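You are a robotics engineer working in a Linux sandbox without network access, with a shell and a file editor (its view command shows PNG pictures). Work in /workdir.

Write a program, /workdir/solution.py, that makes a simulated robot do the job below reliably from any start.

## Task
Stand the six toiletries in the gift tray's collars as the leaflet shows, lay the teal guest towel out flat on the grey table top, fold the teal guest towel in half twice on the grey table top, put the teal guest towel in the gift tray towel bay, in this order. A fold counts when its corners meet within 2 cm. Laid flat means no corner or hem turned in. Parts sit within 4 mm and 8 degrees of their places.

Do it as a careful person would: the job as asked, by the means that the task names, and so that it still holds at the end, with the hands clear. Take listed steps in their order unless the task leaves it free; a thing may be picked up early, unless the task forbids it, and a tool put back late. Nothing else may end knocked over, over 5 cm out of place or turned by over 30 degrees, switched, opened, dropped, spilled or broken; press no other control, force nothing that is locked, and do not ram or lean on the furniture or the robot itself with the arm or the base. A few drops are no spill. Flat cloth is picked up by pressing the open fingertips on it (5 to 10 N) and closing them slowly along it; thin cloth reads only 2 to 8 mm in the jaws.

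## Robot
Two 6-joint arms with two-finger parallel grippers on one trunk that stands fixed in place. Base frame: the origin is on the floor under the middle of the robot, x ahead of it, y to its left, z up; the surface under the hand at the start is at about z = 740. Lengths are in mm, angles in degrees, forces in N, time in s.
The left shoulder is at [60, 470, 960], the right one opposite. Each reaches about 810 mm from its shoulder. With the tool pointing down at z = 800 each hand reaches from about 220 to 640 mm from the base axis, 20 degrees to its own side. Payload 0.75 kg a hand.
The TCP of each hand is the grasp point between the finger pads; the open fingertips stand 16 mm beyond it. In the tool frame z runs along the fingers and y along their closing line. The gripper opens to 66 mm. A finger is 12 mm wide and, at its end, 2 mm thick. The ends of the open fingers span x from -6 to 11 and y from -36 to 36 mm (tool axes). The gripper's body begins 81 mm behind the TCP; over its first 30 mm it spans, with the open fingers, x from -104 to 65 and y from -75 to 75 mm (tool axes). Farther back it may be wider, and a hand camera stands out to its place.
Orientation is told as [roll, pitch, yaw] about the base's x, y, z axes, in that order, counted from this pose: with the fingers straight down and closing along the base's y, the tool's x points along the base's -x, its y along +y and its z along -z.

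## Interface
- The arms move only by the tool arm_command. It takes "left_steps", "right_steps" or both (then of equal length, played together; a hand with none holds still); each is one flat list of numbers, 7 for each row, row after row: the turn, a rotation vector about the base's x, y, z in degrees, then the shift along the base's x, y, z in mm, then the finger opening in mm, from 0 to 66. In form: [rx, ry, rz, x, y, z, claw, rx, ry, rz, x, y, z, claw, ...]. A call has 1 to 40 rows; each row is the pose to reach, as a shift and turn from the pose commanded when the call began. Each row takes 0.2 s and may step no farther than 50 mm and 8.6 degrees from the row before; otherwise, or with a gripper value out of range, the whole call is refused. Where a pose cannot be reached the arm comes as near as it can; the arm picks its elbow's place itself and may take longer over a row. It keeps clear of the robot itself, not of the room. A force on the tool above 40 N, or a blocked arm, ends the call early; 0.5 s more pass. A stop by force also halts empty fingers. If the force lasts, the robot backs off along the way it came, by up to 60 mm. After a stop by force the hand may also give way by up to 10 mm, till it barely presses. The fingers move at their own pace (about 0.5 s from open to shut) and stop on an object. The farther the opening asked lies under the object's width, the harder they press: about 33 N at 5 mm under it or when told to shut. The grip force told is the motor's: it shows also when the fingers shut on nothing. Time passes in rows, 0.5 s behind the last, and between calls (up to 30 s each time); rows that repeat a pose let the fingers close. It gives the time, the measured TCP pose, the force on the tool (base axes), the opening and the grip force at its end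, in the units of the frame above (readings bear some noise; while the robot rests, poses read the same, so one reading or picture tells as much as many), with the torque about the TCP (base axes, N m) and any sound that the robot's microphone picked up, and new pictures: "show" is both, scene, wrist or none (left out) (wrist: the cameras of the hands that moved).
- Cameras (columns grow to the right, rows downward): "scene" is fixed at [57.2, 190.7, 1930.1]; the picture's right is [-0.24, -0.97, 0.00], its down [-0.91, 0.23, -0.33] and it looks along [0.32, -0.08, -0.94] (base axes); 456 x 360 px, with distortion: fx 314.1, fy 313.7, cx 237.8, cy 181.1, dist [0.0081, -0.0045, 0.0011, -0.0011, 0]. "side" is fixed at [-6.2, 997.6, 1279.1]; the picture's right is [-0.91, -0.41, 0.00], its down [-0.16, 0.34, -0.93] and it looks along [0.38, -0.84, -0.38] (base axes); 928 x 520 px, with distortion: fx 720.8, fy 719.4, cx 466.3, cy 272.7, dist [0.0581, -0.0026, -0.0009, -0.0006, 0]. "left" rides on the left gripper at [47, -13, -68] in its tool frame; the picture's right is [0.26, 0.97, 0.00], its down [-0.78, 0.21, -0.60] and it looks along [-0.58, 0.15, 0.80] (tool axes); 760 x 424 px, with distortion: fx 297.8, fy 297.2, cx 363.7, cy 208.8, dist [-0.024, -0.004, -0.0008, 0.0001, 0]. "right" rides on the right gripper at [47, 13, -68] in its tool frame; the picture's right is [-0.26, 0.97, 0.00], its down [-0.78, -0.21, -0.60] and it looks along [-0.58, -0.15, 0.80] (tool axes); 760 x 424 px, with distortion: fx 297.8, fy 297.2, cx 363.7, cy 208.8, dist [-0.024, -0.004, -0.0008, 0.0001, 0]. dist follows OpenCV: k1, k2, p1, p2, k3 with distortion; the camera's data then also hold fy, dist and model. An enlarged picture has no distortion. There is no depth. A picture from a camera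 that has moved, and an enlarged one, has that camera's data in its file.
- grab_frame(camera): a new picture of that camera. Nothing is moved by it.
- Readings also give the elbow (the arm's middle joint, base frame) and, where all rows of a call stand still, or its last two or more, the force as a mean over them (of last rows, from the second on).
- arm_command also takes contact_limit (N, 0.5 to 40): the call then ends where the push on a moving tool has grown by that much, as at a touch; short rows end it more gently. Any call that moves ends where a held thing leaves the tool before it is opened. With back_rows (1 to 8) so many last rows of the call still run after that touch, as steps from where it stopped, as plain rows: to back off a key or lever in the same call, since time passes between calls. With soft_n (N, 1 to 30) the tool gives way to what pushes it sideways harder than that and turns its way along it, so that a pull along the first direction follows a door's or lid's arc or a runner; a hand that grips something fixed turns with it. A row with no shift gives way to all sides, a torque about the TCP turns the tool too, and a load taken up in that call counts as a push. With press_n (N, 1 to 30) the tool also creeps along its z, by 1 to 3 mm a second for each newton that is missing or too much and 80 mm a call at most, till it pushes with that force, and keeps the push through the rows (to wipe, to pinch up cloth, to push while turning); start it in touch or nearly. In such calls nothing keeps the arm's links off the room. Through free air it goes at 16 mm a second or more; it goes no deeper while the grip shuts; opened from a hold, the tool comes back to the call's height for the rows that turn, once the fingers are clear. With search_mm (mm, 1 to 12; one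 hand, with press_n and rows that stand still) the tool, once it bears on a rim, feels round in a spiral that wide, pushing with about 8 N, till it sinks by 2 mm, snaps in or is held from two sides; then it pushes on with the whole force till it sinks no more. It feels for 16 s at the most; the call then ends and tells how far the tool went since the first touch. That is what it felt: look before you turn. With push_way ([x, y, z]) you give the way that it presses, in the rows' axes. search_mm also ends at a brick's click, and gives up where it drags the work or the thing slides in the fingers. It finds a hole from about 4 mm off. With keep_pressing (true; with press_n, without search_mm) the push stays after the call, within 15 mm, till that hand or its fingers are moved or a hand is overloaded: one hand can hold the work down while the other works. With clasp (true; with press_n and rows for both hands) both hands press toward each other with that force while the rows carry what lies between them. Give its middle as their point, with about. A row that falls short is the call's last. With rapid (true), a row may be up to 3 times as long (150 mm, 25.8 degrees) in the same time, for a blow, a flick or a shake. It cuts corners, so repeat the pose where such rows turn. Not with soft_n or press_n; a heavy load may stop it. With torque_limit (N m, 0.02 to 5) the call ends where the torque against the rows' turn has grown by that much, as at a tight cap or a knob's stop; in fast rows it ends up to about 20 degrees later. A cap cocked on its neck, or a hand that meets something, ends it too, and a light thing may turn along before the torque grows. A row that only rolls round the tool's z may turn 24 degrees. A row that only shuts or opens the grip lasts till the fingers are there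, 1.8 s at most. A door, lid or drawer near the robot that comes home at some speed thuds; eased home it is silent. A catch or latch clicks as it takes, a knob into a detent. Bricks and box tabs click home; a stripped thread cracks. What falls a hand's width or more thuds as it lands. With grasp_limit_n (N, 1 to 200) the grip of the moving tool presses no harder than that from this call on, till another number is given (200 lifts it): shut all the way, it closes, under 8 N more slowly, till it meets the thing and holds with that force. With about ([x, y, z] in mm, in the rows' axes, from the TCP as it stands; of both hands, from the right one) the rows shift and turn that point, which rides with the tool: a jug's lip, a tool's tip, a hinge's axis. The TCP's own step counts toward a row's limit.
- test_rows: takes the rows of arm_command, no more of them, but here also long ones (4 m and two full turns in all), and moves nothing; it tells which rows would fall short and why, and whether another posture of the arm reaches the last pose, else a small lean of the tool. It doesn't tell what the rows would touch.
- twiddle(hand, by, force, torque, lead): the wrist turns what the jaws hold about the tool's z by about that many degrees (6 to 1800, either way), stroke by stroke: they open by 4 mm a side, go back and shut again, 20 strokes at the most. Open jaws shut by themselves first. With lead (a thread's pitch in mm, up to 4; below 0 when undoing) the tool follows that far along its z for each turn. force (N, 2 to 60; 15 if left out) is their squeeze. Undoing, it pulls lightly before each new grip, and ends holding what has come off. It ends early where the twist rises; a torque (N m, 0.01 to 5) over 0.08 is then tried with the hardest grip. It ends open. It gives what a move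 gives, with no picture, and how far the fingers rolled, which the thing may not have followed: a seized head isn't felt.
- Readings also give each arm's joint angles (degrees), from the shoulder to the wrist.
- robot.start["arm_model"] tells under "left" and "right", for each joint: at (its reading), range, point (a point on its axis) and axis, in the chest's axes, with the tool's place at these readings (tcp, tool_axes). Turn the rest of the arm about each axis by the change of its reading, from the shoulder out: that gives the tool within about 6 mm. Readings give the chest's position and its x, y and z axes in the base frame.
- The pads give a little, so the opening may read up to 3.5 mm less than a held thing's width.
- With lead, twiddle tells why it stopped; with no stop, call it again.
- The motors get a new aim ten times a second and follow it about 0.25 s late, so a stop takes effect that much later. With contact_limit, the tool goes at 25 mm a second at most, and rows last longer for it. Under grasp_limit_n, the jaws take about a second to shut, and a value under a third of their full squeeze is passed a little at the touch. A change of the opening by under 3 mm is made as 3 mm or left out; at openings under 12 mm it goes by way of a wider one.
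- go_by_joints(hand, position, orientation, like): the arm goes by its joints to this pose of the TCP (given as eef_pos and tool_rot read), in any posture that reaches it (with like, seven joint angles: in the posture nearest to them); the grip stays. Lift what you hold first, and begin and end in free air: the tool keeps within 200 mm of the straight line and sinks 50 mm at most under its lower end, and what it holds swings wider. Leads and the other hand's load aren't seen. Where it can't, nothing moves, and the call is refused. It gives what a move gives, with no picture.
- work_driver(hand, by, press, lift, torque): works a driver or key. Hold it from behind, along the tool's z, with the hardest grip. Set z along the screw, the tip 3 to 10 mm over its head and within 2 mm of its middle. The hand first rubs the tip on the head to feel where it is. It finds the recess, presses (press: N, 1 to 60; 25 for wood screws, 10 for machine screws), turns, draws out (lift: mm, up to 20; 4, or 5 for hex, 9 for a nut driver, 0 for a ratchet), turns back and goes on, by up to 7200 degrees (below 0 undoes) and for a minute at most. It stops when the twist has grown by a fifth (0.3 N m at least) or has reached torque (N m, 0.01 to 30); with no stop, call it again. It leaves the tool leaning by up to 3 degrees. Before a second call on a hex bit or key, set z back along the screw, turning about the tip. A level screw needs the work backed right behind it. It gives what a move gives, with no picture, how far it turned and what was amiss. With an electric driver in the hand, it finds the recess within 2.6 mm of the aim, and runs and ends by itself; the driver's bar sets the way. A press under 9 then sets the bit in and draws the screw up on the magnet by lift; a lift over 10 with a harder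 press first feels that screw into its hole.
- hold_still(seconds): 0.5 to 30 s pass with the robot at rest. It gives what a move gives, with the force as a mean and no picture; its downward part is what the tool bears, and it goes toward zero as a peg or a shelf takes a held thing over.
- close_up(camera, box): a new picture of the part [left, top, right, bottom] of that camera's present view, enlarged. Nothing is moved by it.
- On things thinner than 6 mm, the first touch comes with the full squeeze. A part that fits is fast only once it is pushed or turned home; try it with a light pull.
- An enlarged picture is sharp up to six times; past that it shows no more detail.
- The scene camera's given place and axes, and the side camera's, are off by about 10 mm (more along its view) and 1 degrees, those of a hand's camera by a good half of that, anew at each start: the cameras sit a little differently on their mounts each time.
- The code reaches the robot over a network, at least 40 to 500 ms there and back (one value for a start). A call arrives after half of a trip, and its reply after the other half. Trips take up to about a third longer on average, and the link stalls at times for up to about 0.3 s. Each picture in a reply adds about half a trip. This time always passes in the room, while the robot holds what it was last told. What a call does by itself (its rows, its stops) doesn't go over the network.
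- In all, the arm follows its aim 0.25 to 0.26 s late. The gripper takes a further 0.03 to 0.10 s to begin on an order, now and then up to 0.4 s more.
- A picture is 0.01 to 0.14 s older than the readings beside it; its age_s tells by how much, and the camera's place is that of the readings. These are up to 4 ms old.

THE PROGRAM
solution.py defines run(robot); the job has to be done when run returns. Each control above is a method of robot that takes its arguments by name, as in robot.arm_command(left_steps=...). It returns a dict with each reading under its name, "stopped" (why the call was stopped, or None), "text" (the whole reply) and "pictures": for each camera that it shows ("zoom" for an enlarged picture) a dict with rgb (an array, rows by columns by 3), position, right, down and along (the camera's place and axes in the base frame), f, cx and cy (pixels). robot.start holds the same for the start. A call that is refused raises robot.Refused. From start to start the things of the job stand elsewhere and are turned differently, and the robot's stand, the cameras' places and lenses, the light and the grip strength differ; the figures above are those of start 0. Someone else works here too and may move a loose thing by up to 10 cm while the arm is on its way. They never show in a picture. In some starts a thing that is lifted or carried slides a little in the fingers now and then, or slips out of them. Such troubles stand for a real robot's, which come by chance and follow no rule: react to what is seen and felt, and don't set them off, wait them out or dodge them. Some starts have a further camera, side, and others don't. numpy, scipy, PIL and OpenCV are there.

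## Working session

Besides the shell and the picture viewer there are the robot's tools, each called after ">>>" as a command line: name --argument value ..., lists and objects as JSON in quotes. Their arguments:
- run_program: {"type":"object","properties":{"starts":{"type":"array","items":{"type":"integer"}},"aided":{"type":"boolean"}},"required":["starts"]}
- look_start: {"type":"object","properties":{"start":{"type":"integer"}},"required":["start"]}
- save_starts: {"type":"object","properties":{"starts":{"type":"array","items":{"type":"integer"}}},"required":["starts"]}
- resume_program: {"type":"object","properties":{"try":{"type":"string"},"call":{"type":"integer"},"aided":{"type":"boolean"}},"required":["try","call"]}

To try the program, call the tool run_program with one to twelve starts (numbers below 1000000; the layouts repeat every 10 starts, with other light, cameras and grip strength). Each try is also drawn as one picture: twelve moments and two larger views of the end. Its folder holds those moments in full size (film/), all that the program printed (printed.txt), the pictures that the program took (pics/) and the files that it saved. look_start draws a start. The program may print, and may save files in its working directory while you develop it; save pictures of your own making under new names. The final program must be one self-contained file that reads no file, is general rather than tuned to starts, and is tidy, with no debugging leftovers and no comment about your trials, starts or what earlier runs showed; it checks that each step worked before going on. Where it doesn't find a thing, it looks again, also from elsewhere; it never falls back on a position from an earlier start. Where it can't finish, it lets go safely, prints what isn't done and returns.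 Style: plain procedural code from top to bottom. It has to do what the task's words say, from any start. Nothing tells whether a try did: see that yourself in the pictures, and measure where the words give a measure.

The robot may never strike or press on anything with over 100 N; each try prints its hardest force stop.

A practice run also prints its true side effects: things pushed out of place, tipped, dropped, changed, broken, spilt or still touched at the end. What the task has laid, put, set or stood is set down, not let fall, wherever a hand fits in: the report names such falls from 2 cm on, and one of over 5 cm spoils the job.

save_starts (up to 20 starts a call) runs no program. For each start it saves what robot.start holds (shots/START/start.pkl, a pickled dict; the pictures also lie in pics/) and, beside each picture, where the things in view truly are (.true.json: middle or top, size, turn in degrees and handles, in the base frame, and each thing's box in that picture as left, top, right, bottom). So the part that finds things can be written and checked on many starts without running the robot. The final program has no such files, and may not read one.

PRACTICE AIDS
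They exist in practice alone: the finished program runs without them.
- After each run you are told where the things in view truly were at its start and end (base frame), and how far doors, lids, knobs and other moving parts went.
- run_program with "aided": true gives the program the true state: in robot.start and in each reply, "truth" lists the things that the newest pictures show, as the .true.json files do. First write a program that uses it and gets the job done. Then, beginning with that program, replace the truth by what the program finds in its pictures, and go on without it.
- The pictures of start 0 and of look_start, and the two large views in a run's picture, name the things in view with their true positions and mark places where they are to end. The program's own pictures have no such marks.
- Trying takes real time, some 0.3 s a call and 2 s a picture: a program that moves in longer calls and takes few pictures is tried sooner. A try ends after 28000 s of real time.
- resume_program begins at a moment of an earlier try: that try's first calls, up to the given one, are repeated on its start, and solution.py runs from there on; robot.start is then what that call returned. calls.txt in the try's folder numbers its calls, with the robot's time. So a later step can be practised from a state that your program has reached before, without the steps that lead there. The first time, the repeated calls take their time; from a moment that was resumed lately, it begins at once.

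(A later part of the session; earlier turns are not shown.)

```bash
cd /workdir && cat src/b_vision.py src/c_tray.py
```

```text
# ---------------------------------------------------------------- pictures

FINGERTIPS = 3.8 * X  # the point between the visible ends of the fingers


def camera_pose(picture):
    u, _, v = np.linalg.svd(np.array([picture["right"], picture["down"], picture["along"]], float).T)
    return np.array(picture["position"], float), u @ v


def set_up_cameras(robot):
    S["camera"] = {}
    for name in ("scene",) + HANDS:
        picture = robot.start["pictures"][name]
        pose = camera_pose(picture)
        if name in HANDS:
            pose = chain(inverse(forward(name, joints_now(name))), pose)
        S["camera"][name] = dict(given=pose, error=np.zeros(6), lens=lens_of(picture), balance=np.ones(3),
                                 fingers=chain(inverse(pose), (FINGERTIPS, np.eye(3))))


def lens_of(picture):
    return dict(focus=np.array([picture["f"], picture.get("fy", picture["f"])]),
                middle=np.array([picture["cx"], picture["cy"]]),
                dist=np.array(picture.get("dist", np.zeros(5)), float),
                size=np.array(picture["rgb"].shape[1::-1]))


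def lens_pose(name, q):
    """Where a camera really is; q is what the joints of a hand's camera read."""
    camera = S["camera"][name]
    if name not in HANDS:
        return nudged(camera["given"], camera["error"])
    axes = turn(camera["error"][:3]) @ camera["given"][1]
    return chain(forward(name, q + S["arm"][name]["offsets"]), (FINGERTIPS - axes @ camera["fingers"][0], axes))


def view_of(name, picture):
    camera = S["camera"][name]
    q = joints(name, chain(camera_pose(picture), inverse(camera["given"]))) if name in HANDS else None
    rgb = cv2.GaussianBlur(picture["rgb"].astype(np.float32), (0, 0), 0.7)
    return dict(lens_of(picture), name=name, q=q, pose=lens_pose(name, q), raw=rgb,
                rgb=rgb * camera["balance"].astype(np.float32), opening=opening(name) if name in HANDS else None)


def look(name, points=None):
    """A new picture; with points, one that is enlarged as far as it can be to show them all."""
    if points is not None:
        lens = S["camera"][name]["lens"]
        pixels = project(dict(lens, pose=lens_pose(name, joints_now(name) if name in HANDS else None)), points)
        low, high = pixels.min(0), pixels.max(0)
        half = lens["size"] / 2 * max(((high - low) / lens["size"]).max(), 1 / 6)
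        if (half < 0.45 * lens["size"]).all():
            middle = np.clip((low + high) / 2, half, lens["size"] - half)
            box = [int(round(v)) for v in (*(middle - half), *(middle + half))]
            return view_of(name, S["robot"].close_up(camera=name, box=box)["pictures"]["zoom"])
    return view_of(name, S["robot"].grab_frame(camera=name)["pictures"][name])


def learn_balance(view):
    """Take the grey of the table for the camera's white."""
    pixels = view["raw"][::3, ::3].reshape(-1, 3)
    bright = pixels.max(1)
    grey = pixels[(bright > 70) & (bright < 245) & (np.ptp(pixels, axis=1) < 0.22 * bright)]
    if len(grey) > 500:
        S["camera"][view["name"]]["balance"] = np.median(grey.mean(1, keepdims=True) / grey, axis=0)
    view["rgb"] = view["raw"] * S["camera"][view["name"]]["balance"].astype(np.float32)


def project(view, points):
    local = (np.asarray(points, float) - view["pose"][0]) @ view["pose"][1]
    flat = local[..., :2] / np.maximum(local[..., 2:], 1.0)
    x, y = flat[..., 0], flat[..., 1]
    k1, k2, p1, p2, k3 = view["dist"]
    r2 = np.minimum(x * x + y * y, 3.0)
    gain = 1 + r2 * (k1 + r2 * (k2 + r2 * k3))
    bent = np.stack([x * gain + 2 * p1 * x * y + p2 * (r2 + 2 * x * x),
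                     y * gain + 2 * p2 * x * y + p1 * (r2 + 2 * y * y)], axis=-1)
    return view["middle"] + view["focus"] * bent


def on_level(view, pixels, z):
    """The points at height z that these pixels show."""
    (fx, fy), (cx, cy) = view["focus"], view["middle"]
    flat = cv2.undistortPoints(np.array(pixels, float).reshape(-1, 1, 2).copy(),
                               np.array([[fx, 0, cx], [0, fy, cy], [0, 0, 1]]), view["dist"])[:, 0]
    rays = np.c_[flat, np.ones(len(flat))] @ view["pose"][1].T
    points = view["pose"][0] + rays * (z - view["pose"][0][2]) / np.minimum(rays[:, 2:], -0.05)
    return points.reshape(np.shape(pixels)[:-1] + (3,))


def scale_at(view, points):
    """Pixels to the mm at these points."""
    return view["focus"][0] / np.maximum(20.0, (points - view["pose"][0]) @ view["pose"][1][:, 2])


def sample(image, pixels):
    """The image's values at rows of pixels; NaN outside it."""
    return cv2.remap(image, pixels.astype(np.float32), None, cv2.INTER_LINEAR,
                     borderMode=cv2.BORDER_CONSTANT, borderValue=(np.nan,) * 3)


def tint(rgb, hue, narrow=1.5):
    """How strongly each pixel shows the hue: 0 for grey and for other hues, 0.5 for a full colour."""
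    r, g, b = rgb[..., 0], rgb[..., 1], rgb[..., 2]
    total = r + g + b + 40
    u, v = (r - (g + b) / 2) / total, 0.866 * (g - b) / total
    cos, sin = np.cos(np.radians(hue)), np.sin(np.radians(hue))
    return np.maximum(u * cos + v * sin - narrow * np.abs(v * cos - u * sin), 0).astype(np.float32)


def brightness(rgb):
    return np.log(rgb.mean(-1) + 15).astype(np.float32)


def hull_mask(view, points):
    mask = np.zeros(view["size"][::-1], np.uint8)
    pixels = np.clip(project(view, points), -5000, 5000)
    cv2.fillConvexPoly(mask, cv2.convexHull(np.round(pixels * 8).astype(np.int32)), 1, shift=3)
    return mask.astype(bool)


def from_above(view, image, low, high, z, cell):
    """The image laid out over the level z from corner low to corner high; rows go along x, columns along y."""
    xs, ys = np.meshgrid(np.arange(low[0], high[0], cell), np.arange(low[1], high[1], cell), indexing="ij")
    return sample(image, project(view, np.dstack([xs, ys, np.full(xs.shape, z)])))


def grown(mask, pixels):
    size = 2 * int(round(pixels)) + 1
    return cv2.dilate(mask.astype(np.uint8), cv2.getStructuringElement(cv2.MORPH_ELLIPSE, (size, size))) > 0


# ---------------------------------------------------------------- fitting a known shape to its edges

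def find_edges(view, pose, edges, reach):
    """Look across each edge, up to reach mm either way, for the steepest drop of its image.
    edges is a list of (image, least drop, points, directions along, directions outward)."""
    found = []
    zoom = max(1.0, 0.5 * view["focus"][0] / S["camera"][view["name"]]["lens"]["focus"][0])
    for image, least, points, along, outward in edges:
        if len(points) == 0:
            continue
        world = placed(pose, points)
        pixels = project(view, world)
        tangent = unit(project(view, placed(pose, points + along)) - pixels)
        normal = tangent[:, ::-1] * [1, -1]
        normal *= np.sign(np.sum((project(view, placed(pose, points + outward)) - pixels) * normal, 1))[:, None]
        scale = scale_at(view, world)
        half = max(2.0 * zoom, reach * np.median(scale))
        offsets = np.arange(-half - 2 * zoom, half + 2.01 * zoom, 0.5 * zoom)
        profile = sample(image, pixels[:, None] + normal[:, None] * offsets[:, None])
        drop = np.nan_to_num(profile[:, :-4] - profile[:, 4:])
        offsets = offsets[2:-2]
        best = (drop * (1 - 0.4 * (offsets / half)**2)).argmax(1)
        rows, inner = np.arange(len(best)), np.clip(best, 2, len(offsets) - 3)
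        weights = np.maximum(drop[rows[:, None], inner[:, None] + np.arange(-2, 3)], 0)**2 + 1e-9
        offset = offsets[inner] + 0.5 * zoom * (weights @ np.arange(-2, 3)) / weights.sum(1)
        good = (drop[rows, best] > least) & (best == inner)
        seen = ~np.isnan(profile[:, len(offsets) // 2 + 2])
        found.append((points[good], (pixels + normal * offset[:, None])[good], (normal / scale[:, None])[good],
                      seen[seen]))
    return [np.concatenate(part) for part in zip(*found)]


def fit_edges(view, guess, outline, reaches, spread, within=0.8):
    """Fit a shape's pose to the picture. outline(pose) gives its edges, spread how far the guess
    may be off (three turns, three shifts). Returns the pose, the share of the visible outline that
    agrees with it, and how firmly the picture fixes each of the six."""
    step, share, firmness = np.zeros(6), 0.0, np.zeros((6, 6))
    for reach in reaches:
        pose = nudged(guess, step)
        points, targets, normals, seen = find_edges(view, pose, outline(pose), reach)
        if len(points) < 10:
            return pose, 0.0, np.zeros((6, 6))
        noise = max(0.4, reach / 3)

        def misfit(s):
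            return np.sum((project(view, placed(nudged(guess, s), points)) - targets) * normals, 1) / noise

        for _ in range(6):
            errors = misfit(step)
            slopes = np.stack([(misfit(step + 0.01 * e) - errors) / 0.01 for e in np.eye(6)], 1)
            weights = 1 / (1 + errors**2)**2
            firmness = slopes.T @ (slopes * weights[:, None])
            prior = np.diag(1 / np.square(spread))
            step = step - np.linalg.solve(firmness + prior, slopes.T @ (weights * errors) + prior @ step)
        share = np.sum(np.abs(misfit(step)) * noise < within) / max(len(seen), 30)
    return nudged(guess, step), share, firmness


def line_edges(a, b, outward, spacing=6.0):
    a, b = np.array(a, float), np.array(b, float)
    count = max(2, int(length(b - a) / spacing))
    points = a + (b - a) * ((np.arange(count) + 0.5) / count)[:, None]
    return points, np.tile(unit(b - a), (count, 1)), np.tile(outward, (count, 1)).astype(float)


def joined(edge_lists):
    return [np.concatenate(part) for part in zip(*edge_lists)]


def ring(radius, z, count=48):
    angles = np.arange(count) * 2 * np.pi / count
    return np.c_[radius * np.cos(angles), radius * np.sin(angles), np.full(count, z)]


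def block(xs, ys, zs):
    return np.array([[x, y, z] for x in xs for y in ys for z in zs], float)


def silhouette(view, pose, corners, spacing=2.0):
    """Edges around a convex shape, as the camera sees it."""
    order = cv2.convexHull(project(view, placed(pose, corners)).astype(np.float32), returnPoints=False)[:, 0]
    loop = corners[np.r_[order, order[0]]]
    way = np.r_[0, np.cumsum(np.linalg.norm(np.diff(loop, axis=0), axis=1))]
    marks = np.arange(spacing / 2, way[-1], spacing)
    index = np.searchsorted(way, marks) - 1
    along = unit(loop[index + 1] - loop[index])
    points = loop[index] + along * (marks - way[index])[:, None]
    return points, along, unit(points - corners.mean(0))


# ---------------------------------------------------------------- the fingers

FINGER_END = np.array([[11.3, 7, -25], [5.1, 0.5, 0], [5.1, 0, 0], [-5.1, 0, 0], [-9.6, 0, -25]])


def finger_edges(width):
    lines = []
    for side in (-1, 1):
        corners = (FINGER_END + Y * width / 2) * [1, side, 1]
        inside = np.array([0, side * (width / 2 + 3), -14])
        for a, b in ((0, 1), (2, 3), (3, 4)):
            lines.append(line_edges(corners[a], corners[b], unit((corners[a] + corners[b]) / 2 - inside), 1.0))
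    return joined(lines)


def find_fingers(hand, views):
    """Where the open fingertips are, seen from the hand's camera, and how well the pictures bear it out."""
    light = np.max([brightness(v["rgb"]) - np.percentile(brightness(v["rgb"]), 75) for v in views], axis=0)
    view = dict(views[0], pose=(np.zeros(3), np.eye(3)))
    guess = inverse(S["camera"][hand]["given"])
    points, _, outward = edges = finger_edges(opening(hand))
    steps = np.arange(-18, 19, 1.5)
    shifts = block(steps, steps, steps[::2])[:, None]
    soft = cv2.GaussianBlur(np.clip(light, -1.2, -0.3), (0, 0), 2)
    contrast = sum(sign * sample(soft, project(view, placed(guess, shifts + (points + sign * 2.5 * outward)[::4])))
                   for sign in (-1, 1))
    guess = placed(guess, shifts[np.nan_to_num(contrast).sum(1).argmax(), 0]), guess[1]
    dark = -np.minimum(light, -0.2).astype(np.float32)
    pose, share, _ = fit_edges(view, guess, lambda _: [(dark, 0.15, *edges)], (4, 2, 1, 1), [0.2] * 3 + [10] * 3)
    return pose, share


def behind_fingers(view):
    """The pixels of a view that the camera's own fingers hide."""
    mask = np.zeros(view["size"][::-1], bool)
    if view["name"] in HANDS:
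        end = np.r_[FINGER_END[1:4], FINGER_END[[1, 3]] + 2.8 * (FINGER_END[[0, 4]] - FINGER_END[[1, 3]])]
        end = np.r_[np.r_[end, end[3:] * [1, 0, 1]] + Y * view["opening"] / 2, end[3:] + 27 * Y]
        for side in (-1, 1):
            corners = (end * [1, side, 1])[:, None] + block((-1, 1), (-0.7, 1.5) if side > 0 else (-1.5, 0.7), (1,))
            mask |= hull_mask(view, placed(chain(view["pose"], S["camera"][view["name"]]["fingers"]),
                                           corners.reshape(-1, 3)))
    return mask


# ---------------------------------------------------------------- the tray

WOOD = 35
TRAY_HALF, TRAY_WALL, TRAY_RIM, TRAY_FLOOR, DIVIDER = 140.0, 6.0, 30.0, 6.0, 66.5
BAY, COLLAR_ROW, COLLAR_RIM, COLLAR_WALL = -35.0, 101.5, 24.5, 3.5
COLLARS = {  # the place along the row, and the half sizes inside
    "shower gel": (112, 15.5), "bath foam": (72, 15.5), "soap": (19, 13.5, 27.5),
    "body butter": (-41, 22.5), "lip balm": (-83.5, 10.5), "bath oil": (-115.5, 12.5)}


def tray_points(margin=0.0):
    half = TRAY_HALF + margin
    return placed(S["tray"], block((-half, half), (-half, half), (0, TRAY_RIM)))


def frame_edges(middle, half_x, half_y, z, sign, spacing):
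    """The four sides of a level rectangle, facing outward (sign 1) or inward (sign -1)."""
    corners = middle + np.array([[half_x, half_y, z], [-half_x, half_y, z],
                                 [-half_x, -half_y, z], [half_x, -half_y, z]])
    return joined([line_edges(a, b, sign * np.cross(unit(b - a), Z), spacing)
                   for a, b in zip(corners, np.roll(corners, -1, axis=0))])


def collar_edges(name):
    """Both borders of a collar's bright top."""
    place, *half = COLLARS[name]
    middle, edges = np.array([COLLAR_ROW, place, 0]), []
    for sign, wider in ((-1, 0), (1, COLLAR_WALL)):
        if len(half) == 2:
            edges.append(frame_edges(middle, half[0] + wider, half[1] + wider, COLLAR_RIM, sign, 3))
        else:
            outward = ring(1, 0, int(2 * half[0]))
            edges.append((middle + ring(half[0] + wider, COLLAR_RIM, int(2 * half[0])), np.cross(outward, Z), sign * outward))
    return joined(edges)


def wall_edges():
    """The inner borders of the walls' bright tops."""
    inside, half_wall = TRAY_HALF - TRAY_WALL, TRAY_WALL / 2
    return joined([frame_edges(X * (a + b) / 2, (b - a) / 2, inside, TRAY_RIM, -1, 5)
                   for a, b in ((-inside, DIVIDER - half_wall), (DIVIDER + half_wall, inside))])


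def fit_tray(view, guess, doubt, hidden=False):
    """The tray's pose as this view has it, from a guess that may be off by doubt mm."""
    blind = np.where(behind_fingers(view) | hidden, np.nan, 0).astype(np.float32)
    wood, light = tint(view["rgb"], WOOD, 0.8) + blind, brightness(view["rgb"]) + blind
    box = block((-TRAY_HALF, TRAY_HALF), (-TRAY_HALF, TRAY_HALF), (0, TRAY_RIM))
    tops = joined([wall_edges()] + [collar_edges(name) for name in COLLARS])
    wooden = np.minimum(wood, 0.06)
    reaches = [r for r in (60, 45, 30, 20, 12, 8, 5, 3) if r <= doubt]
    pose, _, _ = fit_edges(view, guess, lambda pose: [(wooden, 0.02, *silhouette(view, pose, box, 4))],
                           reaches, [doubt / 40] * 3 + [doubt / 2, doubt / 2, doubt / 8])
    return fit_edges(view, pose, lambda pose: [(np.minimum(wood, 0.12), 0.025, *silhouette(view, pose, box, 4)),
                                               (light, 0.06, *tops)], (3, 3, 2, 1.5, 1)[0 if doubt else 2:], [0.5] * 3 + [5] * 3)


def search_tray(view):
    """The pose of the wooden square in the view, but for which side has the collars; None if there is none."""
    low, high, cell = np.array([0, -1000]), np.array([950, 800]), 5.0
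    wood = np.nan_to_num(from_above(view, tint(view["rgb"], WOOD), low, high, TABLE + 15, cell)) > 0.04
    offsets = block(np.arange(-250, 251, cell), np.arange(-250, 251, cell), (0,))
    best = (0.3, None)
    for yaw in range(-45, 45, 3):
        out = np.abs(offsets @ turn(Z * yaw)).max(1).reshape(101, 101)
        inner, border = out < TRAY_HALF, (out > TRAY_HALF + 10) & (out < TRAY_HALF + 35)
        score = cv2.filter2D(wood.astype(np.float32), -1, inner / inner.sum() - border / border.sum(),
                             borderType=cv2.BORDER_CONSTANT)
        if score.max() > best[0]:
            spot = low + cell * np.array(np.unravel_index(score.argmax(), score.shape))
            best = (score.max(), (at(spot, TABLE), turn(Z * yaw)))
    return best[1]


def level_pose(values):
    return at(values, TABLE), turn(Z * values[2])


def as_taken(view, pose):
    """Where a view that was taken before the latest calibration has a true pose."""
    return chain(view["pose"], chain(inverse(lens_pose(view["name"], view["q"])), pose))


def calibrate(sightings):
    """Find the joints' offsets, the cameras' errors and the tray's pose that explain all sightings
    of the tray at once. A sighting is (view, the tray's pose in it, the firmness of that pose)."""
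    spread = np.r_[([0.8] * 3 + [2.5] * 3) * 2, [0.6] * 6, [1.0] * 3 + [12] * 3]
    weights = []
    for view, pose, firmness in sightings:
        play = np.diag(np.square([0.15] * 3 + [0.8] * 3))
        if view["name"] == "scene":
            ray = np.r_[0, 0, 0, unit(pose[0] - view["pose"][0])]
            play += np.diag([1.0, 1, 0, 0, 0, 0]) + 100 * np.outer(ray, ray)
        weights.append(np.linalg.cholesky(np.linalg.inv(np.linalg.inv(firmness + 1e-6 * np.eye(6)) + play)).T)

    def adopt(values):
        for i, hand in enumerate(HANDS):
            S["arm"][hand]["offsets"] = values[6 * i:6 + 6 * i]
            S["camera"][hand]["error"] = values[12 + 3 * i:15 + 3 * i]
        S["camera"]["scene"]["error"] = values[18:24]
        S["tray"] = level_pose(values[24:])

    def misfit(values):
        adopt(values)
        errors = [weight @ step_between(pose, as_taken(view, S["tray"]))
                  for (view, pose, _), weight in zip(sightings, weights)]
        return np.concatenate(errors + [values[:24] / spread])

    start = np.r_[np.zeros(24), S["tray"][0][:2], bearing(S["tray"][1][:, 0])]
    for loss in ("soft_l1", "cauchy"):
        result = least_squares(misfit, start, loss=loss, f_scale=2.0, x_scale=np.r_[spread, 10, 10, 1], max_nfev=15)
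        start = result.x
    adopt(result.x)
    return np.abs(result.fun[:6 * len(sightings)]).reshape(-1, 6).max(1)
```

```bash
cd /workdir && cat src/e_room.py src/f_survey.py && cat tl.sh sv.py sub.py mk.py
```

```text
# ---------------------------------------------------------------- keeping clear

PALM = np.array([[(-104, -75, -127), (65, 75, -97)], [(-145, -75, -240), (65, 75, -127)],
                 [(30, -35, -100), (65, 35, -68)]], float)
FINGER = np.array([[(-9, 0, -20), (10, 6, 0)], [(-14, 0, -50), (18, 14, -20)], [(-23, 0, -97), (30, 28, -50)]], float)
TRUNK = 135.0
PALM_CORNERS = np.concatenate([block(*box.T) for box in PALM])


def hand_boxes(hand, width):
    """Boxes that enclose the hand and what it holds, in sets, each with its frame in the hand's."""
    finger = FINGER + Y * width / 2
    sets = [((np.zeros(3), np.eye(3)), np.concatenate([PALM, finger, np.sort(finger * [1, -1, 1], axis=1)]))]
    if hand in S["held"]:
        name, grip = S["held"][hand]
        sets.append((grip, np.array([[item_points(name).min(0), item_points(name).max(0)]])))
    return sets


def obstacles(but=None, heap=True):
    """Points on all that stands on the table."""
    points = [leaflet_points(), placed(S["tray"], frame_edges(0, TRAY_HALF, TRAY_HALF, TRAY_RIM, 1, 12)[0])]
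    for name, pose in S["item"].items():
        if name != but and name not in [held for held, _ in S["held"].values()]:
            skin = block(np.linspace(-26, 26, 6), (-12, 12), (70,)) if name == "soap" else item_points(name)[::4]
            points += [placed(pose, skin * [1, 1, share]) for share in (1, 0.75, 0.5, 0.2)]
    return np.concatenate(points + [S["heap"]] * heap)


def clearance(pose, boxes, points):
    """The least distance from the boxes at the pose to the points, and from the palm to the table."""
    least = placed(pose, PALM_CORNERS)[:, 2].min() - TABLE
    for frame, bounds in boxes:
        local = placed(inverse(chain(pose, frame)), points)
        local = local[np.abs(local).max(1) < 330]
        gaps = np.maximum(np.maximum(bounds[:, :1] - local, local - bounds[:, 1:]), 0)
        least = min(least, np.sqrt(np.square(gaps).sum(-1).min(initial=1e4)))
    return least


def trunk_gap(pose):
    """How far the low parts of the hand and the wrist are in front of the robot's own trunk."""
    points = np.r_[placed(pose, PALM_CORNERS), [placed(pose, -205 * Z) - 50 * X]]
    return points[points[:, 2] < 960, 0].min(initial=400) - TRUNK


def raised(pose, z):
    return at(pose[0], max(z, pose[0][2])), pose[1]


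def facing(hand, point):
    """The yaw of the hand when its arm points straight at the point."""
    return bearing(point - S["arm"][hand]["shoulder"])


def route_margin(hand, start, route, boxes, points):
    """The least clearance along the straight lines through the poses; negative if the arm cannot follow."""
    least, q = 100.0, read_joints(hand, start)
    for pose in route:
        step = step_between(start, pose)
        count = int(max(length(step[3:]) / 15, length(step[:3]) / 6)) + 1
        for i in range(1, count + 1):
            here = nudged(start, step * i / count)
            q, before = read_joints(hand, here), q
            if slack(hand, here) < -1 or np.abs(q - before).max() > 40:
                return -1.0
            least = min(least, clearance(here, boxes, points))
        start = pose
    return least


def route_to(hand, goal):
    """The simplest way to the goal that keeps well clear of everything, or else the clearest."""
    start, boxes, points = hand_pose(hand), hand_boxes(hand, S["arm"][hand]["claw"]), obstacles()
    wanted = min(30.0, *(0.9 * clearance(pose, boxes, points) for pose in (start, goal)))
    swung = true_pose(hand, (joints_now(hand) + read_joints(hand, goal)) / 2)
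    shoulder = S["arm"][hand]["shoulder"]
    near = shoulder + 360 * heading(facing(hand, swung[0])), attitude(facing(hand, swung[0]))
    routes = [[goal], [swung, goal]]
    for z in (890, 940, 1060):
        ends = raised(start, z), raised(goal, z)
        routes += [[ends[0], *middle, ends[1], goal] for middle in ([], [raised(swung, z)], [(at(near[0], z), near[1])])]
    margins = []
    for route in routes:
        margins.append(route_margin(hand, start, route, boxes, points))
        if margins[-1] >= max(wanted, 1):
            break
    if max(margins) < 0 or clearance(goal, boxes, obstacles(heap=False)) <= 0:
        raise GiveUp("the %s hand has no clear way" % hand)
    return routes[len(margins) - 1 - int(np.argmax(margins[::-1]))]


def travel(hand, goal, **options):
    return go(hand, *route_to(hand, goal), **options)


def park(hand):
    """Take the hand out of the other's way and out of the pictures."""
    goal = at(S["arm"][hand]["shoulder"] + [235, 20 * SIDE[hand], 0], 1040), attitude(0)
    if length(hand_pose(hand)[0] - goal[0]) > 40:
        travel(hand, goal, pace=42)


def pose_to_see(hand, target, axes, distance):
    """The pose with these axes in which the hand's camera has the target just above the fingertips."""
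    eye, lens_axes = S["camera"][hand]["given"]
    return target - axes @ (eye + distance * unit(lens_axes[:, 2] - 0.2 * lens_axes[:, 1])), axes


# ---------------------------------------------------------------- taking stock

def find_tray():
    """Find the tray roughly, with the scene camera or else with the right hand's."""
    for name in ("scene", "right"):
        view = look(name)
        guess = search_tray(view)
        if guess is not None:
            S["tray"] = guess
            return
    for y in (-400, -100):
        go("right", (np.array([300.0, y, 1100]), attitude(facing("right", np.array([300.0, y, 0])))))
        guess = search_tray(look("right"))
        if guess is not None:
            S["tray"] = guess
            return
    raise GiveUp("the gift tray is nowhere to be seen")


def viewpoints(hand, count):
    """Poses of the hand that see the tray and differ in their joints as much as they can."""
    middle, poses = S["tray"][0], []
    for yaw, tilt, roll in block(np.arange(-120, 81, 20), np.arange(-25, 46, 14), (-30, -15, 0, 15, 30)):
        for distance in (300, 380) if hand == "right" else (460, 530, 600, 680, 760):
            pose = pose_to_see(hand, middle, attitude(yaw, tilt, roll), distance)
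            corners = np.r_[placed(pose, PALM_CORNERS), [pose[0]]]
            low, high = corners.min(0), corners.max(0)
            behind_tray = high[0] > middle[0] + TRAY_HALF and low[2] < 1060
            free = (low > ([90, -640, 890] if hand == "right" else [90, -150, 920])).all() and not behind_tray
            if free and slack(hand, pose) > 8 and abs(read_joints(hand, pose)[5]) < 115:
                poses.append(pose)
    if len(poses) < count:
        raise GiveUp("the %s hand cannot look at the tray" % hand)
    q = np.array([read_joints(hand, pose) for pose in poses]) * [1, 1, 1, 1, 1, 0.6]
    chosen = [int(np.linalg.norm(q - q.mean(0), axis=1).argmin())]
    while len(chosen) < count:
        chosen.append(int(np.linalg.norm(q[:, None] - q[chosen], axis=2).min(1).argmax()))
    return [poses[i] for i in chosen[:1] + sorted(chosen[1:], key=lambda i: q[i, 5])]


def agree_on_tray(views):
    """Calibrate from these views of the tray; tells whether enough of each hand's agree."""
    for doubt in (60, 5):
        guesses = [as_taken(view, S["tray"]) if doubt < 10 else S["tray"] for view in views]
        fits = [fit_tray(view, guess, doubt) for view, guess in zip(views, guesses)]
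        sightings = [(view, pose, firmness) for view, (pose, share, firmness) in zip(views, fits) if share > 0.35]
        if not sightings:
            return False
        misfits = calibrate(sightings)
    agreeing = [view["name"] for (view, _, _), misfit in zip(sightings, misfits) if misfit < 6]
    return all(agreeing.count(hand) >= 6 for hand in HANDS)


def learn_the_rig():
    """Look at the tray from many poses and work out where the hands and the cameras really are."""
    for _ in range(3):
        find_tray()
        views = []
        for hand in ("right", "left"):
            whole = []
            for number, pose in enumerate(viewpoints(hand, 8)):
                travel(hand, pose, pace=42)
                if number in (0, 4):
                    whole.append(look(hand))
                    learn_balance(whole[-1])
                if hand == "right" and number == 0:
                    sides = [chain(S["tray"], (np.zeros(3), turn(Z * yaw))) for yaw in (0, 90, 180, 270)]
                    S["tray"] = max(sides, key=lambda side: fit_tray(whole[0], side, 60)[1])
                if hand == "left" and number == 0:
                    views.append(look("scene", tray_points(90)))
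                views.append(look(hand, tray_points(60)))
            S["camera"][hand]["fingers"] = find_fingers(hand, whole)[0]
            park(hand)
        if agree_on_tray(views):
            return
    raise GiveUp("the cameras do not agree on where the tray is")


def overview(hand, number=0):
    """A picture of the table from high over it; the numbers give different standpoints."""
    x, y, yaw, tilt = ((-110, 330, -25, -5), (-110, 150, -30, 0), (-60, 480, -5, -12), (-130, 220, 20, -5),
                       (-40, 250, -60, -10))[number % 5]
    goal = np.array([S["tray"][0][0] + x, SIDE[hand] * y, 1070]), attitude(SIDE[hand] * yaw, tilt)
    travel(hand, goal, pace=42)
    return look(hand)


def note_heap(views):
    """Keep the crumpled towel as points to stay clear of."""
    cloth = towel_map(views, TABLE + 15, 10.0)
    cells = np.argwhere(cloth)
    heights = np.minimum(8 + 12 * cv2.distanceTransform(cloth.astype(np.uint8), cv2.DIST_L2, 3)[cloth], 65)
    if len(cells) > 50:
        S["heap"] = np.c_[MAP_LOW + 10.0 * cells, TABLE + heights]


def note_items(views, names):
    """Keep the rough places of those of the items that the views show somewhere new."""
    for name in names:
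        seen = [(view, *found) for view in views for found in glimpses(view, name)[:2]]
        known, best = S["item"].get(name), 0.15
        if known is not None and any(length((place - middle_of(name, known))[:2]) < 35 for _, place, _ in seen):
            continue
        for view, place, pixels in seen:
            pose, share = recognise(view, name, place, pixels)
            witnesses = sum(length(place - other) < 35 for _, other, _ in seen) - 1
            ruled_out = sum(other == name and length((place - spot)[:2]) < 25 for other, spot in S["ruled out"])
            merit = (share + 0.3 * witnesses + 0.1 * standing(pose) + 0.05 * np.log(len(pixels) / 8)) / (1 + ruled_out)
            if merit > best:
                S["item"][name], best = pose, merit


def take_stock():
    """Find the leaflet, the towel and the toiletries."""
    views = [look("scene", block((150, 900), (-400, 600), (TABLE,))), overview("right", 1)]
    park("right")
    for number in range(1, 6):
        views.append(overview("left", number))
        if number > 1:
            S["leaflet"] = S["leaflet"] or search_leaflet(views)
            note_items(views[1:], [name for name in ITEMS if name not in S["item"]])
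            if S["leaflet"] and len(S["item"]) == len(ITEMS):
                break
    note_items(views, [name for name in ITEMS if name not in S["item"]])
    note_heap(views)
#!/bin/bash
grep -v "grab_f\|close_up\|settle<" /workdir/runs/$1/log.txt | grep "${2:-.}" | sed -E "s/ real=[0-9]+//; s/ t=[0-9]+//; s/ +/ /g; s/move<//; s/<body//; s/\. / /g; s/ g=[0-9.]+//g; s/\{'press_n.*\}//" | cut -c1-${3:-170}
import sys; exec(open('dev.py').read())
ims=[]; both=len(sys.argv)>4
for run in sys.argv[3].split(','):
    K,s=pickle.load(open(f'runs/{run}/keep.pkl','rb')); S.update(s)
    for k in K:
        if 'map' in k:
          for m in k['map'][:1+both]:
            im=np.ascontiguousarray(m[::-1,::-1,::-1]); px=lambda p:(int(im.shape[1]-1-(p[1]+330)/1.5),int(im.shape[0]-1-(p[0]-130)/1.5))
            for p in k['loop'][::2]: cv2.circle(im,px(p),0,(0,255,255),-1)
            for v in k['V']: cv2.line(im,px(v['point']),px(v['point']-15*v['inward']),(255,0,0),2); cv2.putText(im,str(int(v['angle'])),px(v['point']-30*v['inward']),0,.4,(255,0,0),1)
            for i,c in enumerate(k['C']): cv2.putText(im,str(i),(px(c)[0]-5,px(c)[1]+5),0,.55,(0,0,255),2)
            for p,c in zip(k.get('hold',[]),'LR'): cv2.putText(im,c,(px(p)[0]-6,px(p)[1]+6),0,.6,(255,255,255),2)
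            cv2.putText(im,f"{run[-1]}:{k['tag']} {k['n']}",(5,18),0,.6,(0,255,255),2); ims.append(im)
        elif 'u8' in k and 'item' not in k:
            k['rgb']=k['u8']; im=draw(k,k.get('sets',[])); t=k['truth'].get('teal guest towel')
            if t:
              for i,u in enumerate(project(k,np.array(t['own_corners'],float))):
                if np.abs(u).max()<3000: cv2.putText(im,str(i),(int(u[0])-5,int(u[1])+5),0,.8,(0,0,255),2)
            cv2.putText(im,f"{k['tag']} {k['n']}",(5,28),0,.9,(0,255,255),2); ims.append(im)
mont(ims,'v/a.png',int(sys.argv[1]),int(sys.argv[2]))
def sub(f,a,b):
    s=open(f).read(); assert s.count(a)==1,(f,a,s.count(a)); open(f,'w').write(s.replace(a,b))
def cut(f,a,z,b):
    s=open(f).read(); i=s.index(a); j=s.index(z,i+1) if z else len(s); open(f,'w').write(s[:i]+b+s[j:])
import sys,glob
src=''.join(open(f).read() for f in sorted(glob.glob('/workdir/src/[a-z]_*.py')))
if len(sys.argv)>1: src+=open('/workdir/exp/dev_tail.py').read()+''.join(open(f).read() for f in sys.argv[1:] if f!='-')
compile(src,'solution.py','exec'); open('/workdir/solution.py','w').write(src); print(len(src.splitlines()),'lines')
```

```bash
cd /workdir && cat src/g_items.py
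```

```text
# ---------------------------------------------------------------- handling the toiletries

FEELERS = np.array([[0, 0, 0], [-1.8, 0, 0], [1.8, 0, 0], [0, 1.5, 0], [0, -1.5, 0], [0, 0, 0], [-3.4, 0, 0],
                    [3.4, 0, 0], [-1.8, 1.3, 0], [1.8, -1.3, 0], [-1.8, -1.3, 0], [1.8, 1.3, 0]])  # aims after a miss


def span(name, pose, axes):
    """The item's width between the fingers of a hand with these axes."""
    return float(np.ptp(item_points(name) @ pose[1].T @ axes[:, 1]))


def gape(name, pose, axes):
    return min(66.0, span(name, pose, axes) + 26)


def hover(name, pose, hand_at):
    """The pose from which the hand comes down on the item, and sees it."""
    point, axes = hand_at
    clear = max(placed(pose, item_points(name))[:, 2].max() + 20, TABLE + 85)
    return point - unit(axes[:, 2] - Z) * (clear - point[2]) / -unit(axes[:, 2] - Z)[2] + 12 * axes[:, 0], axes


def reach_cost(hand, name, pose, hand_at, points):
    """How awkward it is for the open hand to be on the item like this; None if it cannot be."""
    spare = min(slack(hand, hand_at), slack(hand, hover(name, pose, hand_at)))
    if spare < 3 or min(trunk_gap(hand_at), trunk_gap(hover(name, pose, hand_at))) < -10:
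        return None
    boxes = hand_boxes(None, gape(name, pose, hand_at[1]))
    room = min(clearance(here, boxes, points) for here in (hand_at, hover(name, pose, hand_at)))
    if room < 3 or clearance(hand_at, [(boxes[0][0], PALM)], S["heap"]) < 3:
        return None
    failures = sum(length(step_between(hand_at, other)) < 25 for other in S["failed poses"])
    return (abs(read_joints(hand, hand_at)[5]) / 60 + max(0, 25 - room) / 5 + max(0, 15 - spare) / 6 + 6 * failures
            + max(0, 15 - clearance(hand_at, boxes, S["heap"])) / 5 + max(0, 15 - trunk_gap(hand_at)) / 8)


def by_towel(name, pose):
    return (np.linalg.norm((S["heap"] - pose[0])[:, :2], axis=1) < ITEMS[name]["size"][0] / 2 + 30).any()


def grasps(hand, name, pose):
    """The poses in which the hand can take the item, as (cost, pose), the best first."""
    item, options = ITEMS[name], []
    if abs(pose[1][2, 2]) > 0.9:
        yaws = [(yaw, 0) for yaw in range(0, 360, 15)]
        if name == "soap":
            yaws = [(bearing(pose[1][:, 0]) + yaw, 7 * bool(yaw % 180)) for yaw in range(0, 360, 90)]
        height = min(item["size"][2] - 12, 55) if by_towel(name, pose) else item["grip"]
        pad = middle_of(name, pose) + Z * (height + 6 - item["size"][2] / 2)
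        tilts = ((20, 0), (8, 1), (32, 1.5)) if pose[1][2, 2] > 0 else ((45, 0), (30, 2))
        options = [(pad, attitude(yaw, tilt), cost + more) for yaw, more in yaws for tilt, cost in tilts]
    else:
        pad, head = placed(pose, Z * max(0.62 * item["size"][2], 33)), bearing(pose[1][:, 2])
        pad[2] = max(pad[2], placed(pose, item_points(name))[:, 2].min() + 12)
        options = [(pad, attitude(head + about, tilt), cost) for about, tilt, cost in
                   ((180, 45, 0), (0, -35, 0), (0, -25, 3), (180, 20, 12), (180, 0, 12), (0, 0, 12), (0, 20, 12))]
    found, points = [], obstacles(name, heap=False)
    for pad, axes, extra in options:
        hand_at = pad + 6 * axes[:, 2], axes
        cost = reach_cost(hand, name, pose, hand_at, points)
        if cost is not None:
            found.append((cost + extra, hand_at))
    return sorted(found, key=lambda entry: entry[0])


def around(name, pose, margin):
    half = np.array(ITEMS[name]["size"]) / 2 + margin
    return placed(pose, block((-half[0], half[0]), (-half[1], half[1]), (-margin / 2, 2 * half[2] - margin)))


def hidden_by_items(view, but):
    """The pixels that items nearer to the camera than the one named may hide."""
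    mask, eye = np.zeros(view["size"][::-1], bool), view["pose"][0]
    for name, pose in S["item"].items():
        in_front = but is None or length(pose[0] - eye) < length(S["item"][but][0] - eye)
        if name != but and in_front and ((around(name, pose, 0) - eye) @ view["pose"][1][:, 2]).max() > 30:
            mask |= grown(hull_mask(view, placed(pose, item_points(name))), 2 * scale_at(view, pose[0]))
    return mask


def examine(hand, name):
    """Look closely at the item where it is thought to be, or else around; tells whether it was made out."""
    known = S["item"][name]
    view = look(hand, around(name, known, 22))
    pose, share = fit_item(view, name, known, 8, [0.5, 0.5, 10, 8, 8, 2] if standing(known) else [3, 3, 10, 8, 8, 4],
                           hidden_by_items(view, name))
    if share < 0.55:
        view = look(hand)
        for lift in (0, 18, 36):
            if share < 0.55:
                fits = [recognise(view, name, place + lift * Z, pixels) for place, pixels in glimpses(view, name)[:2]]
                pose, share = max(fits + [(pose, share)], key=lambda fit: fit[1] - 0.003 * abs(fit[0][0][2] - TABLE))
    if share > 0.25:
        S["item"][name] = band_down(view, pose) if name == "soap" else pose
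    return share > 0.45


def feel_grip(hand, view):
    """Measure in the view how the held item now sits in the fingers; tells whether it was made out."""
    name, grip = S["held"][hand]
    here = hand_pose(hand)
    pose, match = track_face(view, name, chain(here, grip), S["face"], here)
    if match > 0.35:
        S["held"][hand] = name, chain(inverse(here), pose)
        S["item"][name] = pose
    return match > 0.35


def still_holding(hand):
    """Whether the item is still between the fingers; if not, it is noted as lost."""
    name, grip = S["held"][hand]
    S["item"][name] = chain(hand_pose(hand), grip)
    if abs(opening(hand) + 1.5 - span(name, grip, np.eye(3))) < 6:
        return True
    del S["held"][hand]
    del S["item"][name]
    set_claws({hand: 66})
    return False


def upright(pose):
    return pose[0], turn(Z * bearing(pose[1][:, 0]))


def squared(name, grip):
    """The item's pose in the hand once the pads have squared and centred it."""
    up = unit(grip[1][:, 2] * [1, 0, 1])
    broadside = name == "soap" and abs(grip[1][1, 0]) > 0.7
    return (middle_of(name, grip) * [1, 0, 1] - up * ITEMS[name]["size"][2] / 2,
            np.c_[np.cross(Y, up), Y, up] @ turn(Z * 90 * broadside))


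def approach(hand, name):
    """Hover over the item until it is where it was thought to be; gives the pose to take it in, or None."""
    for _ in range(4):
        options = grasps(hand, name, S["item"][name])
        if not options:
            return None
        aimed_at, goal = S["item"][name], options[0][1]
        S["arm"][hand]["claw"] = gape(name, aimed_at, goal[1])
        travel(hand, hover(name, aimed_at, goal), pace=40)
        if length(hand_pose(hand)[0] - hover(name, aimed_at, goal)[0]) > 20:
            S["failed poses"].append(goal)
        seen = examine(hand, name)
        change = step_between(aimed_at, S["item"][name])
        like = [option for _, option in grasps(hand, name, S["item"][name])
                if length(turn_of(option[1] @ goal[1].T)) < 16]
        if seen and like and length(change[3:]) < 12 and length(change[:2]) < 10:
            return min(like, key=lambda option: length(turn_of(option[1] @ goal[1].T)))
    S["ruled out"].append((name, middle_of(name, S["item"].pop(name))))
    return None


def pick(hand, name):
    """Take the item and lift it a little; tells whether the hand has it."""
    goal = approach(hand, name)
    if goal is None:
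        return False
    settle({hand: hover(name, S["item"][name], goal)}, within=3)
    stopped = go(hand, goal, pace=14)
    settle({hand: goal}, within=2.5)
    pose, share = fit_item(look(hand, around(name, S["item"][name], 15)), name, S["item"][name], 5, [0.3, 0.3, 5, 4, 4, 1])
    off = (middle_of(name, pose) - middle_of(name, S["item"][name])) @ goal[1]
    if stopped or length(hand_pose(hand)[0] - goal[0]) > 7:
        S["failed poses"].append(goal)
    elif share > 0.35 and abs(off[0]) < 3.5 and abs(off[1]) < 6:
        gaping = S["arm"][hand]["claw"]
        set_claws({hand: 0}, rows=7)
        here = hand_pose(hand)
        grip = squared(name, chain(inverse(here), upright(pose) if standing(pose) else pose))
        with_cloth = opening(hand) > span(name, grip, np.eye(3)) - 0.6
        if not (with_cloth and by_towel(name, pose)):
            S["held"][hand], S["face"] = (name, grip), face_of(look(hand), name, chain(here, grip))
            go(hand, shifted(hand, 35 * Z), pace=18)
            return still_holding(hand)
        S["failed poses"].append(goal)
        set_claws({hand: gaping}, rows=4)
    go(hand, hover(name, pose, hand_pose(hand)), pace=20)
    return False


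def let_go(hand):
    """Open the fingers and draw them off the item."""
    name, grip = S["held"].pop(hand)
    here = hand_pose(hand)
    pose = S["item"][name] = chain(here, grip)
    set_claws({hand: min(66, opening(hand) + 17)}, rows=4)
    go(hand, hover(name, pose, here), pace=20)


def carry(hand, item_goal):
    """Take the held item to the pose; tells whether it is still held."""
    travel(hand, chain(item_goal, inverse(S["held"][hand][1])), pace=30)
    return still_holding(hand)


def free_spots(name, radius):
    """Bare places on the table, those first that both hands reach well and that have room around them."""
    near = S["tray"][0][0] - TRAY_HALF
    spots = block(np.arange(near + 10, near + 330, 15), np.arange(-300, 450, 15), (TABLE,))
    taken = np.r_[obstacles(name), placed(S["tray"], block(*[np.arange(-120, 121, 40)] * 2, (0,)))]
    room = np.array([np.linalg.norm(taken[:, :2] - spot[:2], axis=1).min() for spot in spots])
    reach = np.max([np.linalg.norm((spots - S["arm"][hand]["shoulder"])[:, :2], axis=1) for hand in HANDS], axis=0)
    merit = np.minimum(room, 70) - 0.6 * np.maximum(reach - 590, 0) - 0.5 * np.maximum(max(near + 40, 290) - spots[:, 0], 0)
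    return [spots[i] for i in np.argsort(-merit) if room[i] > radius + 14]


def set_down(hand):
    """Stand the held item on the table, or else lay it there, in such a way that the right hand can take it."""
    name, grip = S["held"][hand]
    points, best = obstacles(name, heap=False), (np.inf, None)
    stands_at = bearing(-grip[1][::-2, 2])
    tilts = [(wrap(stands_at + more), 15 * bool(more)) for more in (0, 90, -90) if abs(wrap(stands_at + more)) < 80]
    for rank, spot in enumerate(free_spots(name, ITEMS[name]["size"][0 if abs(stands_at) < 50 else 2] / 2)[::2]):
        if best[0] < 3 + rank / 3:
            break
        for tilt, extra in tilts:
            onward = None
            for yaw in range(0, 360, 15):
                axes = attitude(yaw, tilt) @ grip[1]
                pose = spot - at(middle_of(name, (0, axes)), (item_points(name) @ axes[2]).min()), axes
                cost = reach_cost(hand, name, pose, chain(pose, inverse(grip)), points)
                if cost is not None and cost + extra + rank / 3 < best[0]:
                    if onward is None or name == "soap" or extra:
                        onward = min([entry[0] for entry in grasps("right", name, pose)] + [30])
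                    best = min(best, (cost + extra + onward + rank / 3, pose), key=lambda entry: entry[0])
    if best[1] is None:
        raise GiveUp("there is no room to set the %s down" % name)
    point, axes = best[1]
    if not carry(hand, (point + 40 * Z, axes)):
        return
    feel_grip(hand, look(hand))
    for height in (30, 21, 13, 5, -2):
        if go(hand, chain((point + height * Z, axes), inverse(S["held"][hand][1])), pace=5) or force(hand)[2] > 9:
            break
    if still_holding(hand):
        let_go(hand)
        S["item"][name] = at(S["item"][name][0], point[2]), axes


def collar_pose(name, height=0.0):
    """The pose of an item that stands in its collar, or that high over it."""
    return chain(S["tray"], (np.array([COLLAR_ROW, COLLARS[S["collar"][name]][0], TRAY_FLOOR + height]), turn(Z * 90)))


def follow_tray(view, doubt, firmly=False):
    """Take the tray's pose from the view; tells whether it was made out, and if asked, firmly both ways."""
    hidden = hidden_by_items(view, None) | grown(tint(view["rgb"], TEAL, 2.0) > 0.06, 3)
    best = fit_tray(view, S["tray"], 0, hidden)
    for shift in (0 * Y, 6 * Y, -6 * Y, 14 * Y, -14 * Y):
        if best[1] < 0.88:
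            other = fit_tray(view, chain(S["tray"], (shift, np.eye(3))), doubt, hidden)
            best = other if other[1] > best[1] + 0.04 else best
    pose, share, firmness = best
    if share < 0.58 or (firmly and np.diag(np.linalg.inv(firmness + np.diag([4] * 3 + [0.04] * 3)))[3:5].max() > 0.5):
        return False
    S["tray"] = pose
    S["item"].update({name: collar_pose(name) for name in S["packed"]})
    return True


def regain_tray():
    """Find the tray again from high above."""
    for yaw, aside in ((30, 0), (-20, 110), (70, -110), (10, -110), (50, 110)):
        axes = attitude(yaw, -5)
        travel("right", pose_to_see("right", S["tray"][0] + aside * axes[:, 1], axes, 440), pace=30)
        if "right" in S["held"] and not still_holding("right"):
            return
        view, last = look("right"), S["tray"]
        for guess in (last, search_tray(view) or last):
            S["tray"] = guess[0], turn(Z * wrap(bearing(guess[1][:, 0]) - bearing(last[1][:, 0]), 90)) @ last[1]
            if follow_tray(view, 30, firmly=True):
                return
        S["tray"] = last
    raise GiveUp("the gift tray is no longer to be seen")


def sight_collar(hand):
    """Hold the item beside its collar and measure the tray; gives the view, or None if the item was lost."""
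    name = S["held"][hand][0]
    for _ in range(3):
        for aside, firmly in (((20, -30, 0), True), ((25, -75, 0), True), ((-5, -50, 0), True), ((-30, 0, 0), False)):
            point, axes = collar_pose(name, 48)
            pose = point + S["tray"][1] @ aside, axes
            if clearance(chain(pose, inverse(S["held"][hand][1])), hand_boxes(hand, opening(hand)), obstacles()) > 3:
                if not carry(hand, pose):
                    return None
                view = look(hand)
                if follow_tray(view, 8, firmly):
                    return view
        regain_tray()
        if hand not in S["held"]:
            return None
    raise GiveUp("the collar of the %s cannot be seen" % name)


def lower_into_collar(hand, aside):
    """Bring the held item straight down into its collar, or back up if it meets the rim; tells whether it is in."""
    name, grip = S["held"][hand]

    def over_rim(height):
        return chain(chain(collar_pose(name, COLLAR_RIM - TRAY_FLOOR + height), (aside, np.eye(3))), inverse(grip))

    for _ in range(5):
        settle({hand: over_rim(12)}, within=1.2)
        go(hand, over_rim(5), pace=4)
        if length((chain(hand_pose(hand), grip)[0] - chain(over_rim(5), grip)[0])[:2]) < 1.2:
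            break
    free = max(force(hand)[2], 2)
    for height, lag, push in ((-5, 4, 3.5), (-11, 4.5, 5), (TRAY_FLOOR - COLLAR_RIM - 1, 7, 40)):
        go(hand, over_rim(height), pace=4)
        if hand_pose(hand)[0][2] - over_rim(height)[0][2] > lag or force(hand)[2] > free + push:
            go(hand, over_rim(20), pace=10)
            return False
    return True


def insert(hand):
    """Stand the held item in its collar, or else back on the table."""
    name, as_picked = S["held"][hand]
    for _ in range(7):
        view = sight_collar(hand)
        if view is None:
            return
        if not feel_grip(hand, view) or length(step_between(as_picked, S["held"][hand][1])[:3]) > 5:
            break
        go(hand, chain(collar_pose(name, 34), inverse(S["held"][hand][1])), pace=12)
        view, tray = look(hand), S["tray"]
        if not still_holding(hand):
            return
        feel_grip(hand, view)
        if not follow_tray(view, 3) or length(S["tray"][0] - tray[0]) > 5:
            continue
        S["tray"] = nudged(tray, step_between(tray, S["tray"]) / 2)
        home = lower_into_collar(hand, FEELERS[S["misses"].count(name) % len(FEELERS)])
        if not still_holding(hand):
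            return
        if home:
            let_go(hand)
            return
        S["misses"].append(name)
    set_down(hand)


def seated(view, name):
    """Whether the view shows the item standing in its collar."""
    place = collar_pose(name)
    collar = placed(place, np.r_[ITEMS[name]["body"] * [1.4, 1.4, 0], ITEMS[name]["body"] * [1.4, 1.4, 0] + 19 * Z])
    hidden = hull_mask(view, collar) | hull_mask(view, placed(S["tray"], block((DIVIDER + 4,), (-140, 140), (0, 31))))
    pose, share = fit_item(view, name, place, 3, [1.5, 1.5, 2, 2, 2, 2], hidden)
    top = Z * ITEMS[name]["size"][2]
    return share > 0.4 and length(placed(pose, top) - placed(place, top)) < 5


def check_collars(names):
    """Look at the row of collars from over the towel bay, and note which of these items stand in theirs."""
    doubtful = list(names)
    for yaw, distance in ((15, 210), (-15, 240), (35, 190)):
        middle = np.mean([collar_pose(name, 30)[0] for name in doubtful], axis=0)
        axes = attitude(bearing(S["tray"][1][:, 0]) + yaw, 5)
        travel("right", raised(pose_to_see("right", middle, axes, distance), TABLE + 120), pace=30)
        view = look("right")
        if not follow_tray(view, 8):
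            regain_tray()
            continue
        doubtful = [name for name in doubtful if not seated(look("right", around(name, collar_pose(name), 15)), name)]
        if not doubtful:
            break
    for name in names:
        if name in S["packed"]:
            S["packed"].remove(name)
        if name not in doubtful:
            S["packed"].append(name)
            S["item"][name] = collar_pose(name)


def search_item(name):
    """Look for a lost item from ever new standpoints."""
    for number in range(10):
        hand = HANDS[number % 2]
        park(HANDS[1 - number % 2])
        note_items([overview(hand, number // 2)], [name])
        if name in S["item"]:
            return
    raise GiveUp("the %s is nowhere to be seen" % name)


def pack(name):
    """Bring one toiletry into its collar, by way of the table's middle if the right hand cannot reach it."""
    for _ in range(12):
        if name not in S["item"]:
            search_item(name)
        pose = S["item"][name]
        costs = {hand: min([entry[0] for entry in grasps(hand, name, pose)] + [np.inf]) for hand in HANDS}
        hand = "right" if costs["right"] < min(costs["left"] + 5, np.inf) else "left"
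        if costs[hand] == np.inf:
            S["ruled out"].append((name, middle_of(name, S["item"].pop(name))))
            continue
        if hand == "left":
            park("right")
        else:
            view = overview("left")
            note_items([view], [other for other in ITEMS if other not in S["packed"] and other != name])
        if not pick(hand, name):
            continue
        if hand == "left" or not standing(S["item"][name]) or opening(hand) > 46:
            set_down(hand)
            continue
        insert(hand)
        if name in S["item"] and length(S["item"][name][0] - collar_pose(name)[0]) < 15:
            check_collars([name])
            if name in S["packed"]:
                return
    raise GiveUp("the %s could not be stood in its collar" % name)
```

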